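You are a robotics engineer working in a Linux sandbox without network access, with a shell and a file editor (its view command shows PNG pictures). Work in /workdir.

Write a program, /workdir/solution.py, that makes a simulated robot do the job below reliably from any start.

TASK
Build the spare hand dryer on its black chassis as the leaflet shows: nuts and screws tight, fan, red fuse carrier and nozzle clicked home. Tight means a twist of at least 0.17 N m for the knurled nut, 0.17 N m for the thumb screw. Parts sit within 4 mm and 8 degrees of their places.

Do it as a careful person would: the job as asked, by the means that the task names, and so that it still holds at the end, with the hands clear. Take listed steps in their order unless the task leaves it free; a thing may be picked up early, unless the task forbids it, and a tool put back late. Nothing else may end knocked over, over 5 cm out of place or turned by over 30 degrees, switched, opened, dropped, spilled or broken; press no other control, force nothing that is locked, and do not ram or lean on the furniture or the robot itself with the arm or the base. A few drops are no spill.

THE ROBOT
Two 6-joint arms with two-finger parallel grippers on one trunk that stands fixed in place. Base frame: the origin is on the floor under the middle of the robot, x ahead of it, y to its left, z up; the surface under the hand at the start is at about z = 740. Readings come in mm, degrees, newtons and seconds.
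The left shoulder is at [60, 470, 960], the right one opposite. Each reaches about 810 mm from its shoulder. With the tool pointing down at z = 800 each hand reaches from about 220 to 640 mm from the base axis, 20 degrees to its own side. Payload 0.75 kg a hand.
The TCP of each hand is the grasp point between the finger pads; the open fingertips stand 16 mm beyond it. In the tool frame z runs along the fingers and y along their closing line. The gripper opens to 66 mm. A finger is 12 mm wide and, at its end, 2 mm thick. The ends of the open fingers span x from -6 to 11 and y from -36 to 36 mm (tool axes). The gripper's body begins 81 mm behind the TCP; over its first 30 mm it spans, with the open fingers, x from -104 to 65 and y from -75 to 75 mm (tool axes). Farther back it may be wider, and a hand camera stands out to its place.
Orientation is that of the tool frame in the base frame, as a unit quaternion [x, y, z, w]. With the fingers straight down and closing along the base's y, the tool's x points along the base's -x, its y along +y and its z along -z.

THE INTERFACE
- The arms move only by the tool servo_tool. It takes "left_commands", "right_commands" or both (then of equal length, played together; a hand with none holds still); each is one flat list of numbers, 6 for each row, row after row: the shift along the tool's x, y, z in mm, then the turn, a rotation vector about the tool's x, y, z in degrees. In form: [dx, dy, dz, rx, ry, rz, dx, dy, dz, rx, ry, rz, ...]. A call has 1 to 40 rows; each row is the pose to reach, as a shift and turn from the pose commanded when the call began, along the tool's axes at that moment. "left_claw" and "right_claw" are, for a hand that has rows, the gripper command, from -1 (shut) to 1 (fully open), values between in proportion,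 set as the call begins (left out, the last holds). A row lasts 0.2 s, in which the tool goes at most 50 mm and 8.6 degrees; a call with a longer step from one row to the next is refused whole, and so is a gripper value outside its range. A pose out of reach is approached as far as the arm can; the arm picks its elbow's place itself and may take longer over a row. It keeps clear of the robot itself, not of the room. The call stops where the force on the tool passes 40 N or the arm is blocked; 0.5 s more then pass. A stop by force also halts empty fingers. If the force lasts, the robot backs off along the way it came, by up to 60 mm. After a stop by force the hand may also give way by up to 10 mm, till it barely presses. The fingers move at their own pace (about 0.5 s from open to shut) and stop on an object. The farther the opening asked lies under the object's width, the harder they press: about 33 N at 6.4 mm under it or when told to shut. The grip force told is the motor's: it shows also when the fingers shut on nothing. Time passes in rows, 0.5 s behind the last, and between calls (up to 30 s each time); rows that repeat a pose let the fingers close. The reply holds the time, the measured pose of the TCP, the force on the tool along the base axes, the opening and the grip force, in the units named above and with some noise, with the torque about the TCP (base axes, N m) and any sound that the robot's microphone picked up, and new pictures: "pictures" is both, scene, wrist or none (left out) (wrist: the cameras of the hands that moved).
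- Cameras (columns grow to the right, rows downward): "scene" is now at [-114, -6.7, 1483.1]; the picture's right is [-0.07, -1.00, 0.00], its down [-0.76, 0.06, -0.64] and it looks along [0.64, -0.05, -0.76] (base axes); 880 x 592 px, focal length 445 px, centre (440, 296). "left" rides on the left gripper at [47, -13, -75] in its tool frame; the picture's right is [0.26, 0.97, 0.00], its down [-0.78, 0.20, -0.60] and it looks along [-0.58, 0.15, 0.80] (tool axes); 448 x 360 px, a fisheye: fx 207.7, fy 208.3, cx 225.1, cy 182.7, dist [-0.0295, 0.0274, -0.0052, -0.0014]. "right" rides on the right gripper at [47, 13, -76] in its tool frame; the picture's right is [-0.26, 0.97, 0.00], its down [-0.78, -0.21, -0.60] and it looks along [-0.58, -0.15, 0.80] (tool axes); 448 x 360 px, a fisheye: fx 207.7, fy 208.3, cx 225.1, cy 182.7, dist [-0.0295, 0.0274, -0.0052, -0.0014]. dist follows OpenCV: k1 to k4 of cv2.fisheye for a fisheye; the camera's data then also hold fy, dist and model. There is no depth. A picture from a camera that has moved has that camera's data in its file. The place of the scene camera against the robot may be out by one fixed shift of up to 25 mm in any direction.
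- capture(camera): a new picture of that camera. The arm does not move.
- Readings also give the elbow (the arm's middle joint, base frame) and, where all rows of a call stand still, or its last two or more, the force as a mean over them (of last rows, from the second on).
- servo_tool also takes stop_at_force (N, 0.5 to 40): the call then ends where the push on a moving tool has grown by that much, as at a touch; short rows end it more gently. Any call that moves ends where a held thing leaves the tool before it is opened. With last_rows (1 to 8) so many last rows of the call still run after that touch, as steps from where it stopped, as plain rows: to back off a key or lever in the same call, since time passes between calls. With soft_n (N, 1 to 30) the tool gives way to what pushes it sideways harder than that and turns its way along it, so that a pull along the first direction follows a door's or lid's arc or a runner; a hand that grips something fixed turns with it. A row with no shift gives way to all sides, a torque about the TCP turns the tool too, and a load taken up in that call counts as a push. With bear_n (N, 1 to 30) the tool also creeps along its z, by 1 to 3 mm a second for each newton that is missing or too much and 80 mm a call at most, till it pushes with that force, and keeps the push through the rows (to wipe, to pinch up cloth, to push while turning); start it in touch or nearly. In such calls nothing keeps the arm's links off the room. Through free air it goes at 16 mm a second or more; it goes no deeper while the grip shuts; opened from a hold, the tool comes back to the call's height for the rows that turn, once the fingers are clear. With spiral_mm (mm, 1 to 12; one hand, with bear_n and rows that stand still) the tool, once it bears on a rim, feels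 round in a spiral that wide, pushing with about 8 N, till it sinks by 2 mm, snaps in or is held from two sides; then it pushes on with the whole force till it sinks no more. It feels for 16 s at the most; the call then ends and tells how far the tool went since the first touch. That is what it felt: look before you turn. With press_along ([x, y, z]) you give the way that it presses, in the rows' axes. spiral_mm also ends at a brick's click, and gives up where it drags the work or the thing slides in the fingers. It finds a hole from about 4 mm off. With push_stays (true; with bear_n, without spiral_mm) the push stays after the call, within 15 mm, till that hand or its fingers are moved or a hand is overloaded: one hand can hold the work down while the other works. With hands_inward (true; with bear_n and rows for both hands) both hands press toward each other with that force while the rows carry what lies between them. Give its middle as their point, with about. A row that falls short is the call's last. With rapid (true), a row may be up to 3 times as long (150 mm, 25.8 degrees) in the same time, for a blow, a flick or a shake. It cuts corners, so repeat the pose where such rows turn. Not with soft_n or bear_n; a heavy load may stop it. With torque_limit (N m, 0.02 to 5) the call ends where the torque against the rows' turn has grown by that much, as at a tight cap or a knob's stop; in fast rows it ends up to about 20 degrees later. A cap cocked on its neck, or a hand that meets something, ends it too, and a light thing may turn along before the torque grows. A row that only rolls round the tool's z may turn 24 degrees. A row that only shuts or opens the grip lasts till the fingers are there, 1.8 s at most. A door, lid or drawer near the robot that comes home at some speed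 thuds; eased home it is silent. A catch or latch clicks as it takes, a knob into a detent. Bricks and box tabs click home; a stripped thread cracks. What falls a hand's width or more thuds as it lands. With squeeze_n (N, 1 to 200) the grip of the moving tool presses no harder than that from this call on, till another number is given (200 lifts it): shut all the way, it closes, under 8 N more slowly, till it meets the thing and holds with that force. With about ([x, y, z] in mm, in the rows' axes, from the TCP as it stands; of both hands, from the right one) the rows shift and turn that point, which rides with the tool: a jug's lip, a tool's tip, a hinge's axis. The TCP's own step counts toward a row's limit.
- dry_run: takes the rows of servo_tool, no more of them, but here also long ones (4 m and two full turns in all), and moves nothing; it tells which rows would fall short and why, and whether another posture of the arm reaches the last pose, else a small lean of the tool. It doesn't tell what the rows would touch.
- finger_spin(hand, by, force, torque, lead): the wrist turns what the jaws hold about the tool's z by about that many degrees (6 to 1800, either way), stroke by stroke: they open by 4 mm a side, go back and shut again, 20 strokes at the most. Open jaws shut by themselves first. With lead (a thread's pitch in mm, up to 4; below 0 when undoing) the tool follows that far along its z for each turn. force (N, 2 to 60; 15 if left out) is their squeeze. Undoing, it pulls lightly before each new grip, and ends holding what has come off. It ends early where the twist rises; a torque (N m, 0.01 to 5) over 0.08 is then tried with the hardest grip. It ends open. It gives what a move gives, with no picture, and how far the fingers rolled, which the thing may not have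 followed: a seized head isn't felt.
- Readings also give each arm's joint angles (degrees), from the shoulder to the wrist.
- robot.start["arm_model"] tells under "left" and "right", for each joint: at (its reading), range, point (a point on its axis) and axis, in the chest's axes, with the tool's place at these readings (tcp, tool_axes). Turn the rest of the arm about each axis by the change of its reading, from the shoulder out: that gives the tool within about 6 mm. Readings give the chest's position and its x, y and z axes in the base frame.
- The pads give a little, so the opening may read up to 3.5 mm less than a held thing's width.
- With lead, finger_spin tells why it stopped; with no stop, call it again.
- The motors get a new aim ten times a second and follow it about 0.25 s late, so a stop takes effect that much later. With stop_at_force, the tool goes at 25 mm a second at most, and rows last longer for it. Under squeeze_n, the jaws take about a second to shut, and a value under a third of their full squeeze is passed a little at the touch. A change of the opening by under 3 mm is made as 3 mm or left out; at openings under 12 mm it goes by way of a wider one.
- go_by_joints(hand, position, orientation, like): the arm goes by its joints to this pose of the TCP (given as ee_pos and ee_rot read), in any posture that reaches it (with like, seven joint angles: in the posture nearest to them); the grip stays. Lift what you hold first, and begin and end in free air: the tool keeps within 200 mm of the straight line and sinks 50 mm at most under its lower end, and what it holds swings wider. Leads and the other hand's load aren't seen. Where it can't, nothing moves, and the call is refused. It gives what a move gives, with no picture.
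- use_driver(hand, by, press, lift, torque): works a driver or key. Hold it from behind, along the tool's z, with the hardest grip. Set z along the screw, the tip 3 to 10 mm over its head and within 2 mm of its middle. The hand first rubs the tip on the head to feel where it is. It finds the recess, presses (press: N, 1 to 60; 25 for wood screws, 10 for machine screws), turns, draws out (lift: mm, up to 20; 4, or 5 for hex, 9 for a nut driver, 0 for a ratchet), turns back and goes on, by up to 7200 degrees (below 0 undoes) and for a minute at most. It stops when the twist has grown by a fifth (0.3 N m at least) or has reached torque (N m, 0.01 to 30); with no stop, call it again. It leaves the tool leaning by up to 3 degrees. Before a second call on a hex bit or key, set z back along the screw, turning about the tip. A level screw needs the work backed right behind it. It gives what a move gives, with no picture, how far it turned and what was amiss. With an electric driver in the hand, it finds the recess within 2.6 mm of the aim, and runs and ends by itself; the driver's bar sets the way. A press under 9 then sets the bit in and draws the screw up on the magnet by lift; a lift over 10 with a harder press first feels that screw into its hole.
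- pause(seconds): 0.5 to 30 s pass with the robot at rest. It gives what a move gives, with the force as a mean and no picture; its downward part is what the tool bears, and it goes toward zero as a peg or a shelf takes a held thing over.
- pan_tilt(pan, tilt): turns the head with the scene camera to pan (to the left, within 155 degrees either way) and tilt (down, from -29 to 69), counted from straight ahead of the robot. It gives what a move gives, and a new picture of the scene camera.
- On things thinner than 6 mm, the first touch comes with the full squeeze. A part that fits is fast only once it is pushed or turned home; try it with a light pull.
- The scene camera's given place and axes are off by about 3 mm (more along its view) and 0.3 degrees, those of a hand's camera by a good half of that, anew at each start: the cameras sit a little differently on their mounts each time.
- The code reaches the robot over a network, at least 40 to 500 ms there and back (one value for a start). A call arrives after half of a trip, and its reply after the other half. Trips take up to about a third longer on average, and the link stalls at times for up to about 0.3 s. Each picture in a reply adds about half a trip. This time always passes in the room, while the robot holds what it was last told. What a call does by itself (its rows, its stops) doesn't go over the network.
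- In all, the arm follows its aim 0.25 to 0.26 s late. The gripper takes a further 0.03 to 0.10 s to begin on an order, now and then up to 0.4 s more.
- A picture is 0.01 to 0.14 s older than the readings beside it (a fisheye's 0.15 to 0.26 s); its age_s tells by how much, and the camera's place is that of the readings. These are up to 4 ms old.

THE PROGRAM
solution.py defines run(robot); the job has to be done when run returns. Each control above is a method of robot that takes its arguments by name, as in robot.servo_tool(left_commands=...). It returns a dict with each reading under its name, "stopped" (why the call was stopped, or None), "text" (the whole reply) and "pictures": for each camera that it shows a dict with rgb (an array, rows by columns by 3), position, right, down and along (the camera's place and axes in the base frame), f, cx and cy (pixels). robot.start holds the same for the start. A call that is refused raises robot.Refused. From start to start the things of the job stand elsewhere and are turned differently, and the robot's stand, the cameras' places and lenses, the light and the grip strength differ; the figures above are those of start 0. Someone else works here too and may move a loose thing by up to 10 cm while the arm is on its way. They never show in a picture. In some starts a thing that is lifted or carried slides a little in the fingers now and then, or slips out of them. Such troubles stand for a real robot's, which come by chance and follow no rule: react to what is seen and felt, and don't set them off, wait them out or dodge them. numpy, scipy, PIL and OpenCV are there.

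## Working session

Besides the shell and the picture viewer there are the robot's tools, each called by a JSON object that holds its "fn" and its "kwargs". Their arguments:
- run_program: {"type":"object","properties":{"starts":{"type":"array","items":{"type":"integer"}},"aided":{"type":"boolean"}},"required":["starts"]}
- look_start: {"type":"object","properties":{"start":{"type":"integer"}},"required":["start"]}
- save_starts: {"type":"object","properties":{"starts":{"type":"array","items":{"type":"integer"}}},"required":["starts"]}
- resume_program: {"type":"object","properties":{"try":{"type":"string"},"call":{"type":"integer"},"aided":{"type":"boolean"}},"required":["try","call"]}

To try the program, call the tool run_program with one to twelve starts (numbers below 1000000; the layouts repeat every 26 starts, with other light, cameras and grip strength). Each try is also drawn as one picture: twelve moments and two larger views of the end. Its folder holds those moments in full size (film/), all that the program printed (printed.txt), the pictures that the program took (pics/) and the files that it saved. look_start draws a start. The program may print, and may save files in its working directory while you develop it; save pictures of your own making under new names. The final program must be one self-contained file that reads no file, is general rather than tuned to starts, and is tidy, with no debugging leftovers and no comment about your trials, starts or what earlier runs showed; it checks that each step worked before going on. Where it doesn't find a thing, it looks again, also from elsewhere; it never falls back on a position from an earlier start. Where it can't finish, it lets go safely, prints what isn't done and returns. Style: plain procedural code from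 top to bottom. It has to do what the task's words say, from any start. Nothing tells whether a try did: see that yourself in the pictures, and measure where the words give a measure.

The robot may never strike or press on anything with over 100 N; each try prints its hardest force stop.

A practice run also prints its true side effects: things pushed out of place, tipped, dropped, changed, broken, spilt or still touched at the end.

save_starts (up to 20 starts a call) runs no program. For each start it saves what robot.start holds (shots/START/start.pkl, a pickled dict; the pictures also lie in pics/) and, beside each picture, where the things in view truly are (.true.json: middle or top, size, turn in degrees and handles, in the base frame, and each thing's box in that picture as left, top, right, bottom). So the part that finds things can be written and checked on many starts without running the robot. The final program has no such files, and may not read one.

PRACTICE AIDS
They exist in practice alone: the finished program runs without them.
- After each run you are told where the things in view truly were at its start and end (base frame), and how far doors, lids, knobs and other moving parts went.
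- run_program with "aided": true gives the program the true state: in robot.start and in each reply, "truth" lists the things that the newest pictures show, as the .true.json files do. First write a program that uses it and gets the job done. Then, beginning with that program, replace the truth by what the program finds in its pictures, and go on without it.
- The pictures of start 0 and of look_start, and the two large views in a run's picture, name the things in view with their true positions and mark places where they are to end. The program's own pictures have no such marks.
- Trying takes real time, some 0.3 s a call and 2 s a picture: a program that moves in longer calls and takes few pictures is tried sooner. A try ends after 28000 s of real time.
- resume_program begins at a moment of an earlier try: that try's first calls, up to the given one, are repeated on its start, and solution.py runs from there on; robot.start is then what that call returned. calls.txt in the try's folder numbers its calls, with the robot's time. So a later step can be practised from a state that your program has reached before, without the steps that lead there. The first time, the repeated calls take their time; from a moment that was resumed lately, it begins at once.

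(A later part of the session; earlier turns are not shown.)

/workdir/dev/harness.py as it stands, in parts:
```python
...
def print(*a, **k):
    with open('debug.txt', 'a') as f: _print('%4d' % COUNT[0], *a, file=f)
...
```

View /workdir/pics/m.png

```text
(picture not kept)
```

```bash
cd /workdir; echo 237; awk '$1>=885 && $1<=1130' runs/047_start237/debug.txt | grep -v -E "hold|  at |seen|lowered" | cut -c1-140; echo 254; grep -E "room|aside|Trouble|drag|@" runs/047_start254/debug.txt | cut -c1-140
```

```text
237
 895    sight chassis [-1.47  0.72  0.2  -0.07  0.15  0.47] 0.72 723
 900    land [ 1.61 -0.88 -3.69 -0.46 -0.2   0.03] 3.0
 907    sight chassis [ 0.95 -0.43  0.32 -0.01  0.15 -0.21] 0.77 888
 909    sight chassis [-0.53 -0.95  0.43 -0.03  0.21  0.04] 0.75 1207
 909    seat [ 2.    1.48 -0.63  0.18 -0.44 -0.07] 1.3
 909 @ heater cassette clock 2263 real 4426 cpu 224 rss 254
 909 Done: heater cassette.
 911   room ((86.0, 69.0, 83), array([-24.  , -41.57,   0.  ])) []
 913    sight chassis [ 0.21  1.68  0.31  0.22 -0.06 -0.16] 0.64 847
 919    drag [24.23 40.67  0.36  1.13  0.44  2.5 ] [-16.9  21.6   4.5]
 920    drag [26.87 37.04  0.5   1.15 -0.16  3.41] [-0.9 17.2  6.8]
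 921 STOPPED stopped in row 8 (left hand): the arm was blocked; the commanded pose is now the measured one
 921 Trouble: the left arm was stopped in row 8 (left hand): the arm was blocked; the commanded pose is now the measured one.
 926    sight chassis [ 0.28 -0.24  0.28  0.03  0.05  0.11] 0.78 815
 928    sight chassis [-0.1  -0.59 -0.07  0.04  0.15  0.1 ] 0.79 1086
 930   watch fuse carrier 0.35
 936   inspect fuse carrier [140.  50.   5.] 2 1.2 0.28
 936   room ((86.0, 69.0, 83), array([-18.  , -31.18,   0.  ])) []
 939    sight chassis [-0.04  1.59  0.33  0.11  0.1  -0.04] 0.65 873
 946    drag [18.1  30.8   0.03  0.6   0.15  1.52] [-19.3  18.3   5.2]
 947    drag [18.6  29.82  0.05  1.22  0.17  2.6 ] [-22.   27.4   8.4]
 948    drag [21.2  24.88  0.07  0.66 -0.77  2.78] [-1.1 17.2  7.1]
 949 STOPPED stopped in row 8 (left hand): the arm was blocked; the commanded pose is now the measured one
 949 Trouble: the left arm was stopped in row 8 (left hand): the arm was blocked; the commanded pose is now the measured one.
 954    sight chassis [-0.81 -1.38  0.37 -0.01  0.03 -0.88] 0.77 799
 956    sight chassis [ 0.55 -0.71  0.24  0.04  0.12 -0.02] 0.79 1031
 958   watch fuse carrier 0.47
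 963   inspect fuse carrier [145.  51.   4.] 2 1.21 0.22
 963   room ((86.0, 69.0, 83), array([-11.  , -19.05,   0.  ])) []
 967    sight chassis [0.04 1.58 0.49 0.05 0.11 0.17] 0.61 752
 973    drag [11.05 18.7   0.06  0.36 -0.19  0.73] [-4.3  8.1  4.6]
 974    drag [11.38 18.46  0.13  0.61  0.16  1.31] [-7.9 13.6  7.1]
 975    drag [11.48 17.98  0.17  0.66  0.1   1.81] [ 3.2  8.8 10.1]
 976    drag [11.99 17.32  0.24  0.6  -0.07  1.95] [-9.1 19.9  9.9]
 977    drag [12.82 15.74  0.35  0.42 -0.24  1.74] [-3.4 20.2  8.4]
 978    drag [13.67 13.9   0.32  0.18 -0.6   1.7 ] [-8.7 25.9  7.1]
 983    sight chassis [ 0.1   0.57 -0.02 -0.01  0.08 -0.35] 0.78 844
 985    sight chassis [-0.35 -1.44  0.04  0.02  0.11 -0.  ] 0.75 1139
 985   room ((86.0, 69.0, 83), array([-19.05, -11.  ,   0.  ])) []
 988    sight chassis [ 0.5   1.3   0.57 -0.02  0.05  0.05] 0.75 611
 994    drag [18.6  11.19  0.12 -0.56 -0.94  0.49] [15.5 -7.2  2.4]
 995    drag [17.4  12.38  0.36 -0.41 -1.16  1.98] [ 26.3 -11.3   1. ]
 996    drag [14.46 14.94  0.66 -0.09 -0.97  1.92] [24.4 -9.7 -0.1]
 997    drag [ 9.72 16.23  0.83  0.66  0.14  1.44] [ 5.3  7.9 -0.2]
 998    drag [ 9.62 16.03  0.83  0.66  0.1   1.33] [20.9  1.1  5.6]
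 999    drag [ 9.51 15.73  0.91  0.72  0.04  1.34] [19.5  5.4  4.8]
1004    sight chassis [ 1.02 -1.47  0.07 -0.01  0.06  0.51] 0.81 848
1006    sight chassis [-0.47 -1.04 -0.01  0.04  0.14  0.16] 0.74 1137
1006   room ((86.0, 69.0, 83), array([-11.  , -19.05,   0.  ])) []
1009    sight chassis [ 0.19  1.49  0.54  0.09  0.12 -0.06] 0.74 758
1015    drag [11.23 18.74  0.02  0.4   0.23  0.65] [3.  3.5 7.9]
1016    drag [11.61 18.38  0.04  0.53  0.06  1.27] [11.3  1.8 10.9]
1017    drag [11.79 17.89  0.19  0.69  0.05  1.65] [-20.6  26.2   7.3]
1018    drag [12.09 17.4   0.36  0.69 -0.05  1.78] [-3.9 18.   9.5]
1019    drag [14.37 11.1   0.1  -0.26 -1.27  1.68] [-8.1 22.5  5.8]
1020    drag [14.34 10.79  0.19 -0.16 -1.15  1.72] [ 3.1 17.2  4.3]
1025    sight chassis [ 0.42 -0.03  0.2   0.    0.08 -0.29] 0.85 798
1027    sight chassis [-0.73 -0.89  0.14  0.04  0.13 -0.06] 0.75 1151
1027   room ((-86.0, -69.0, 83), array([-22.,   0.,   0.])) []
1030    sight chassis [ 0.48  0.2   0.34 -0.11  0.02  0.05] 0.83 1065
1037    drag [21.44 -0.5  -0.    1.13 -1.19 -1.18] [18.8 17.8  2.8]
1038    drag [17.23 -4.38 -0.04  0.72 -1.21 -1.47] [24.  19.2 -0.6]
1039    drag [13.1  -5.76  0.21  0.07 -0.74 -1.2 ] [22.6 16.4 -0.7]
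1040    drag [-2.12 -5.21 -0.5  -1.13  0.71 -0.17] [ 5.7 -3.4  3.6]
1041    drag [-7.67 -4.   -0.64 -1.55  1.15  0.53] [9.5 0.2 7.4]
1042    drag [-7.67 -3.7  -0.61 -1.29  0.97  0.75] [ 3.4 -7.5  9.5]
1047    sight chassis [ 4.17 -4.65  0.29 -0.06 -0.   -3.62] 0.73 960
1049    sight chassis [ 0.19 -0.23  0.26 -0.02  0.09  0.35] 0.72 620
1049   plan 255 left False 40.0
1069   plan 87 left True 35.0
1084    sight chassis [-1.7  -0.36  0.48  0.01  0.09 -0.38] 0.75 895
1088    land [ 0.63  0.03 -0.71 -0.41 -0.03 -0.07] 12.0
1089    land [ 0.56 -0.05 -0.69 -0.19 -0.12  0.13] 11.3
1090    land [-0.3  -4.27  2.76 -0.88 -0.13  0.14] 12.1
1091    land [ 0.74 -0.03 -1.04 -0.33 -0.08 -0.06] 10.0
1094    sight chassis [ 0.04  0.08  0.54 -0.02  0.06 -0.11] 0.72 785
1095    land [ 3.    0.65  2.05 -0.5  -0.23  0.2 ] 13.3
1096    land [ 0.48 -0.65 -0.52 -0.23 -0.1  -0.07] 8.6
1097    land [ 0.38 -0.7  -0.91 -0.46 -0.22  0.27] 9.6
1098    land [-1.69 -2.48  2.27 -0.71 -0.26 -0.33] 13.1
1099    land [ 0.74 -0.76 -0.63 -0.36 -0.23  0.26] 8.9
1100    land [ 0.78 -0.58 -0.54 -0.56 -0.06  0.1 ] 8.5
1103    sight chassis [ 0.2  -0.46  0.35 -0.03  0.07  0.04] 0.75 840
1104    land [ 0.33  0.14 -1.12 -0.3   0.07 -0.17] 11.0
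1105    land [ 0.37 -0.04 -1.01 -0.15 -0.29 -0.15] 11.3
1106    land [ 0.38 -0.06 -1.2  -0.2  -0.17  0.15] 11.9
1107    land [ 0.39 -0.35 -1.05 -0.38 -0.21 -0.17] 13.0
1108    land [ 0.76 -0.75  1.51 -0.53 -0.23 -0.28] 14.1
1109    land [ 0.91 -1.12  0.34 -0.3  -0.01  0.25] 15.4
1112    sight chassis [ 0.12  0.44  0.34 -0.02  0.12 -0.01] 0.74 847
1113    land [ 0.79 -0.5   0.5  -0.57  0.21 -0.34] 14.5
1114    land [ 0.68 -0.55  0.67 -0.37 -0.22 -0.18] 11.8
1115    land [ 0.53  0.97  0.82 -0.55 -0.16  0.02] 11.9
1116    land [ 0.69  0.71  0.59 -0.51 -0.25  0.13] 13.5
1117    land [ 0.89  0.    0.39 -0.53 -0.32 -0.11] 14.0
1118    land [ 1.07 -0.53 -0.13 -0.35 -0.18 -0.14] 13.5
1121    sight chassis [-0.38  0.81  0.5  -0.03  0.05 -0.21] 0.72 790
1123    land [ 2.58  1.39  4.25 -0.48  0.01  0.  ] 16.3
1124    land [ 0.59 -1.63  0.97 -0.92 -0.15  0.19] 10.1
1125    land [-2.27  0.75  4.93 -0.94  0.01 -0.09] 17.7
1126    land [-1.62 -2.13  4.66 -0.71 -0.06 -0.2 ] 16.8
1127    land [ 0.77 -2.75  3.49 -0.87 -0.12 -0.07] 16.9
1128    land [ 5.74 -1.33  4.81 -0.98 -0.46  0.22] 16.2
1128 Trouble: the fuse carrier does not go into its place.
254
  42 @ calibrated clock 137 real 132 cpu 6 rss 143
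 189 @ stock clock 539 real 836 cpu 80 rss 315
 218 @ motor mount clock 608 real 943 cpu 82 rss 315
 220   room ((86.0, 69.0, 83), array([-18.  ,  31.18,   0.  ])) ['fan wheel']
 220   aside fan wheel 10003
 220 Trouble: the fan wheel cannot be put aside.
 232   room ((86.0, 69.0, 83), array([ 0., 36.,  0.])) ['fan wheel']
 232   aside fan wheel 10003
 232 Trouble: the fan wheel cannot be put aside.
 245   room ((86.0, 69.0, 83), array([-18.  ,  31.18,   0.  ])) ['fan wheel']
 245   aside fan wheel 10003
 245 Trouble: the fan wheel cannot be put aside.
 258   room ((86.0, 69.0, 83), array([-19.05,  11.  ,   0.  ])) []
 268    drag [ 18.56 -11.2   -0.08   0.14  -1.14  -0.66] [22.3 13.6  1.1]
 269    drag [ 12.65 -10.9   -0.18   0.13  -0.97  -0.99] [23.  12.1  0.3]
 270    drag [ 6.5  -9.42 -0.24  0.03 -0.12 -0.77] [16.6  4.9 -1. ]
 271    drag [ 4.01 -8.1  -0.06 -0.31  0.08 -0.71] [13.1  1.3 -0.9]
 272    drag [ 1.81 -6.19 -0.37 -0.38  0.25 -0.67] [ 9.6 -0.5  0.6]
 273    drag [-2.79 -2.   -0.11 -0.51  0.72 -0.18] [ 1.5 -5.7  2.2]
 317 @ motor mount clock 978 real 2452 cpu 1066 rss 315
 366 @ motor clock 1081 real 2603 cpu 1075 rss 315
 480 Trouble: the knurled nut does not show on its thread.
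 594 @ knurled nut clock 1702 real 4349 cpu 1091 rss 315
 802 @ knurled nut clock 2249 real 5435 cpu 1116 rss 315
 804   room None ['heater cassette']
 804   aside heater cassette 37
 883 @ fan wheel clock 2453 real 5711 cpu 1167 rss 315
 941 @ air filter clock 2597 real 5870 cpu 1194 rss 365
 967 @ heater cassette clock 2650 real 5928 cpu 1196 rss 365
 996 @ fuse carrier clock 2728 real 6060 cpu 1218 rss 365
1028 @ capacitor clock 2789 real 6128 cpu 1220 rss 365
1071 @ sensor board clock 2892 real 6253 cpu 1233 rss 365
1100 @ cover clock 2953 real 6328 cpu 1236 rss 365
1294 @ thumb screw clock 3464 real 7654 cpu 1242 rss 365
1450 @ thumb screw clock 3891 real 9059 cpu 1248 rss 365
1492 @ nozzle clock 3972 real 9262 cpu 1251 rss 365
1493 @ end clock 3976 real 9266 cpu 1251 rss 365
```

```bash
cd /workdir; echo 253; grep -E "room|aside|Trouble|drag|@|plan" runs/047_start253/debug.txt | cut -c1-140; cat src/40_vision.py | sed -n '95,218p'
```

```text
253
  44 @ calibrated clock 173 real 160 cpu 6 rss 143
 149 @ stock clock 499 real 770 cpu 75 rss 256
 151   plan 49 left True 30.0
 185 @ motor mount clock 586 real 921 cpu 77 rss 256
 187   room None ['cover']
 187   aside cover 81
 206   plan 219 left False 0.0
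 225   plan 114 right True 40.0
 264 @ motor mount clock 829 real 1473 cpu 196 rss 256
 270   plan 220 left False 25.0
 291   plan 111 left True 40.0
 352 Trouble: the motor does not go into its place.
 375   plan 139 left True 40.0
 401 @ motor clock 1230 real 2166 cpu 230 rss 331
 403   plan 40 left True 30.0
 673 @ knurled nut clock 1985 real 4817 cpu 237 rss 331
 675   plan 229 left False 0.0
 695   plan 124 right True 40.0
 972 @ knurled nut clock 2889 real 6858 cpu 269 rss 331
 974   plan 61 left True 35.0
1012 @ fan wheel clock 2986 real 6995 cpu 271 rss 331
1014   plan 162 left False 0.0
1033   plan 33 right True 30.0
1070 @ air filter clock 3147 real 7164 cpu 292 rss 351
1072   plan 32 left True 25.0
1099 @ heater cassette clock 3219 real 7232 cpu 294 rss 351
1101   plan 212 right False 0.0
1123   plan 89 left True 35.0
1154 @ fuse carrier clock 3376 real 7447 cpu 319 rss 369
1157   plan 13 left True 15.0
1160 Trouble: the capacitor is not where it was.
1171   plan 29 left True 15.0
1197 @ capacitor clock 3491 real 7545 cpu 324 rss 369
1199   room ((86.0, 69.0, 83), array([22.,  0.,  0.])) []
1208    drag [-11.56  -1.95  -0.41   0.38   0.98  -0.55] [-30.6  16.9   9.9]
1209    drag [-5.18 -3.99 -0.49  0.12  0.66 -0.52] [-30.9  17.1   9.7]
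1210    drag [-2.88 -4.21 -0.76 -0.28  0.15 -0.2 ] [-24.9  11.8   9.2]
1211    drag [-2.29 -4.1  -0.56 -0.24  0.1  -0.28] [-16.5   6.6   8. ]
1218   plan 155 left True 45.0
1242 @ sensor board clock 3636 real 7784 cpu 359 rss 369
1244   plan 210 right True 55.0
1266 @ cover clock 3698 real 7916 cpu 363 rss 369
1268   plan 75 left True 40.0
1284 Trouble: the left arm was stopped in row 5 (left hand): the force on the tool passed its limit at 40 N (the readings are from after the
1464 @ end clock 4282 real 10445 cpu 373 rss 369
    steps = np.arange(-radius - 1, radius + 1.1, 0.5)
    line = pixels[:, None] + across[:, None] * steps[:, None]
    along = across[:, None, ::-1] * (1, -1)
    profile = sum(sample(view['tone'], line + along * side) for side in (-1.3, 0, 1.3)) / 3
    change = profile[:, 2:] - profile[:, :-2]
    strength = norm(change, axis=2) * (change[..., 0] * sign[:, None] >= 0)
    before, here, after = strength[:, :-2], strength[:, 1:-1], strength[:, 2:]
    contrast = here / (profile[:, 2:-2, 0] + 30) * ((here >= before) & (here > after))
    best = np.arange(len(pixels)), (np.minimum(contrast, 0.16) * np.exp(-(steps[2:-2] / radius) ** 2)).argmax(1)
    bend = np.minimum(before[best] - 2 * here[best] + after[best], -1e-6)
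    offsets = steps[2:-2][best[1]] + np.clip(0.25 * (before[best] - after[best]) / bend, -0.3, 0.3)
    found = pixels + across * offsets[:, None]
    aligned = (sample(view['grain'], found) * doubled(across)).sum(1)
    return offsets, np.clip(contrast[best] / 0.03 - 0.6, 0, 1) * np.clip(aligned * 4, 0, 1)


def doubled(directions):
    return np.c_[directions[:, 0] ** 2 - directions[:, 1] ** 2, 2 * directions[:, 0] * directions[:, 1]]


def fit(form, pose, views, spread, radii=(5, 4, 3, 2, 2), expected=None):
    """Moves a shape's edges onto those of the pictures, as far as the spread (the standard
    deviations or the covariance of a nudge) around the expected pose allows. Returns the pose,
    the information that the pictures gave, and the matched and the visible edge length in pixels."""
    expected = pose if expected is None else expected
    prior = inv(np.diag(np.square(spread)) if np.ndim(spread) == 1 else spread)
    for radius in radii:
        rows = []
        for view in views:
            points, pixels, slopes, across, length, sign = seen_edges(form, pose, view)
            offsets, sure = edge_offsets(view, pixels, across, sign, radius)
            pull = np.einsum('ni,nij->nj', across, slopes)
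            spin = np.radians(np.cross(points - pose[:3, 3], pull))
            rows.append(np.c_[pull, spin, offsets, sure, length * (sample(view['clear'], pixels) > 0.99)])
        rows = np.vstack(rows)
        jacobian, (offsets, sure, length) = rows[:, :6], rows[:, 6:].T
        step = np.zeros(6)
        for scale in np.maximum(np.array([1, 0.5, 0.25, 0.2]) * radius, 0.5):
            weight = sure * np.minimum(length, 6) / 3 / (1 + ((offsets - jacobian @ step) / scale) ** 2) ** 2
            weight /= 1 + weight.sum() / (60 * len(views))
            information = jacobian.T @ (jacobian * weight[:, None])
            step = np.linalg.solve(information + prior, jacobian.T @ (weight * offsets) + prior @ gap(pose, expected))
        pose = nudge(pose, step)
    matched = (length * sure * np.exp(-((offsets - jacobian @ step) / 1.1) ** 2)).sum()
    return pose, information, matched, length.sum()


def balance(view, blockers):
    """Takes the colour of the lit grey board as the view's white."""
    points = grid(np.arange(-200, 131, 10), np.arange(-385, 386, 10), [0])
    pixels = project(view, points[~hidden(points, view['pose'][:3, 3], blockers)])
    colours = sample(view['rgb'], pixels[sample(view['clear'], pixels) > 0.99])
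    if len(colours) > 20:
        level = np.percentile(colours.sum(1), [45, 85])
        view['white'] = np.median(colours[(colours.sum(1) >= level[0]) & (colours.sum(1) <= level[1])], 0)
    view['hues'] = {}


def colour_features(view):
    """Per pixel: lightness against the board, hue and saturation."""
    red, green, blue = np.moveaxis(cv2.GaussianBlur(view['rgb'], (0, 0), 0.7) / view['white'].astype(np.float32), 2, 0)
    light = (red + green + blue) / 3 + 0.05
    redness, yellowness = (red - green) / light, ((red + green) / 2 - blue) / light
    hue = (np.degrees(np.arctan2(yellowness, redness)) + 160) % 360 - 160
    return np.dstack([np.log(light), hue, np.hypot(redness, yellowness)])


def likeness(view, colour):
    """Per pixel: how much it speaks for (above zero) or against a colour, or for a busy pattern.
    Glare speaks against none."""
    if colour not in view['hues']:
        if 'features' not in view['hues']:
            view['hues']['features'] = colour_features(view)
        if colour == 'busy':
            likely = 2 * norm(view['grain'], axis=2) - 1
        else:
            worth, middle, reach = COLOURS[colour]
            distance = np.square(np.square((view['hues']['features'] - np.float32(middle)) / np.float32(reach)))
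            likely = worth * (2 / (1 + distance @ np.ones(3, np.float32)) - 1)
            if colour != 'white':
                likely = np.maximum(likely, worth * np.clip(view['hues']['features'][..., 0] * 8 - 1.8, -1, 0))
        view['hues'][colour] = (likely * view['clear']).astype(np.float32)
    return view['hues'][colour]


def colour_scores(form, pose, view, shifts, stride=1):
    """How well the colours of a shape's skin agree with the view, for each shift of the shape."""
    eye = apply(inv(pose), view['pose'][:3, 3])[0]
    skin = form['skin'][::stride]
    rays = eye - skin[:, 0]
    area = form['area'][::stride] * stride * (rays * skin[:, 1]).sum(1) / norm(rays, axis=1) ** 3 * view['focal'][0] ** 2
    chosen = np.nonzero(area > 0)[0]
    if len(form['hulls']) > 1:
        chosen = chosen[~hidden(skin[chosen, 0], eye, form['hulls'])]
    chosen = chosen[~hidden(apply(pose, skin[chosen, 0]), view['pose'][:3, 3], view['blockers'])]
    pixels, slopes = project_with_slopes(view, apply(pose, skin[chosen, 0]))
    pixels = pixels[:, None] + shifts @ np.swapaxes(slopes, 1, 2)
    colours, area = form['colour'][::stride][chosen], area[chosen]
    scores = np.zeros(len(shifts))
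    for colour in set(colours) & set(COLOURS):
        scores += area[colours == colour] @ sample(likeness(view, colour), pixels[colours == colour])
    return scores


def suits(form, pose, views, shifts=np.zeros((1, 3))):
    """How well a shape's edges and colours suit the views, for each shift, and how many pixels of edge show."""
    scores, shown = np.zeros(len(shifts)), 0.0
    edge_stride, skin_stride = len(form['edges']) // 500 * 2 + 1, len(form['skin']) // 250 + 1
    for view in views:
        _, pixels, slopes, across, length, _ = seen_edges(form, pose, view, edge_stride)
        shown += length @ sample(view['clear'], pixels)
        pixels = pixels[:, None] + shifts @ np.swapaxes(slopes, 1, 2)
        aligned = np.einsum('nkc,nc->nk', sample(view['grain'], pixels), doubled(across))
        scores += length @ ((aligned - 0.3) * sample(view['clear'], pixels))
        scores += COLOUR_WEIGHT * colour_scores(form, pose, view, shifts, skin_stride if len(shifts) > 1 else 1)
    return scores, shown


def slide(form, poses, views, reach, step):
    """Slides each pose over the table by up to reach to where it best suits the views.
    Returns the poses so found, the best first."""
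    shifts = grid(*[np.arange(-reach, reach + 0.01, step)] * 2, [0])
    scores = np.array([suits(form, pose, views, shifts)[0] for pose in poses])
    return [shift(*shifts[scores[k].argmax()]) @ poses[k] for k in np.argsort(-scores.max(1))]
```

```bash
cd /workdir; python - <<'E'
import glob,re
for f in sorted(glob.glob('runs/047_*/debug.txt')):
    o=[];first=None;last=None;t=''
    for l in open(f):
        if 'turning' in l: t=' '.join(l.split()[2:])
        m=re.match(r' *\d+ +thread ([\d.]+) \[(.*?)\] \[(.*?)\] ([-\d.]+)',l)
        if m:
            v=[float(x) for x in m[3].split()]
            if first is None: first=v; q=[]
            last=v; q.append(float(m[4]))
        if 'twists' in l and first: o.append('%s: (%.0f %.0f)->(%.0f %.0f) z%.1f q%.2f'%(t,first[0],first[1],last[0]-first[0],last[1]-first[1],last[2],min(q))); first=None
    print(f[9:17],' | '.join(o))
E
```

```text
start237 left 13 30.0: (1 -0)->(1 2) z0.0 q0.92 | right 18 25.0: (0 0)->(0 0) z-0.1 q1.23 | left 23 40.0: (-1 1)->(-4 9) z-0.7 q1.20 | right 37 0.0: (1 1)->(1 -6) z-1.6 q1.39
start240 right 37 15.0: (1 0)->(1 -1) z0.0 q0.88 | right 25 40.0: (0 -1)->(1 3) z0.2 q1.38 | right 37 0.0: (-1 -1)->(0 -1) z-1.0 q1.59
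start242 right 8 45.0: (1 -0)->(-24 -11) z-0.2 q1.26 | right 22 5.0: (-1 0)->(3 1) z0.2 q0.97 | right 21 40.0: (-3 -0)->(2 5) z1.5 q0.85 | right 37 0.0: (1 -1)->(0 -2) z-0.1 q1.22
start247 left 9 40.0: (1 -0)->(-1 3) z0.1 q0.99 | right 22 30.0: (-1 1)->(1 0) z0.3 q1.46
start248 right 9 40.0: (1 0)->(-23 -8) z0.1 q1.02 | right 23 5.0: (-1 -0)->(3 -0) z-0.1 q0.90 | right 24 40.0: (-1 -0)->(0 4) z-0.3 q1.08 | right 37 0.0: (-2 0)->(0 -0) z-0.3 q1.34
start251 left 10 40.0: (1 0)->(-1 1) z0.3 q1.06 | right 21 10.0: (0 0)->(1 1) z-0.3 q0.98 | left 9 45.0: (-1 1)->(-0 3) z-1.8 q1.06 | right 37 0.0: (-0 -1)->(-0 -0) z-2.5 q1.44
start253 left 11 40.0: (1 1)->(-10 19) z0.4 q0.77 | right 8 45.0: (0 -0)->(-3 -2) z0.3 q1.20
start254 right 9 30.0: (-1 1)->(-3 -7) z-0.3 q0.45 | right 24 5.0: (-0 0)->(3 1) z-0.5 q1.00 | right 23 40.0: (-1 2)->(4 4) z-0.6 q1.23 | right 37 0.0: (1 1)->(0 -0) z-0.9 q1.53
start255 left 11 40.0: (1 0)->(6 1) z0.9 q0.92 | right 20 25.0: (-1 1)->(-0 -0) z0.1 q1.31 | right 9 45.0: (-0 1)->(1 8) z-0.5 q1.11 | right 37 0.0: (-1 1)->(-0 -2) z-0.7 q1.48
start256 
start258 left 15 35.0: (1 1)->(2 1) z1.2 q0.75 | right 13 35.0: (-0 0)->(-1 -4) z-0.3 q1.39 | left 17 40.0: (-1 1)->(3 2) z1.9 q0.92 | right 33 15.0: (1 -3)->(-0 0) z-1.4 q1.43
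start259 left 13 30.0: (1 0)->(2 3) z-0.0 q0.97 | right 17 35.0: (-1 0)->(4 1) z0.3 q1.37 | left 28 35.0: (-1 2)->(-2 4) z-0.1 q1.34 | right 37 0.0: (1 -0)->(-0 -1) z-1.1 q1.46
```

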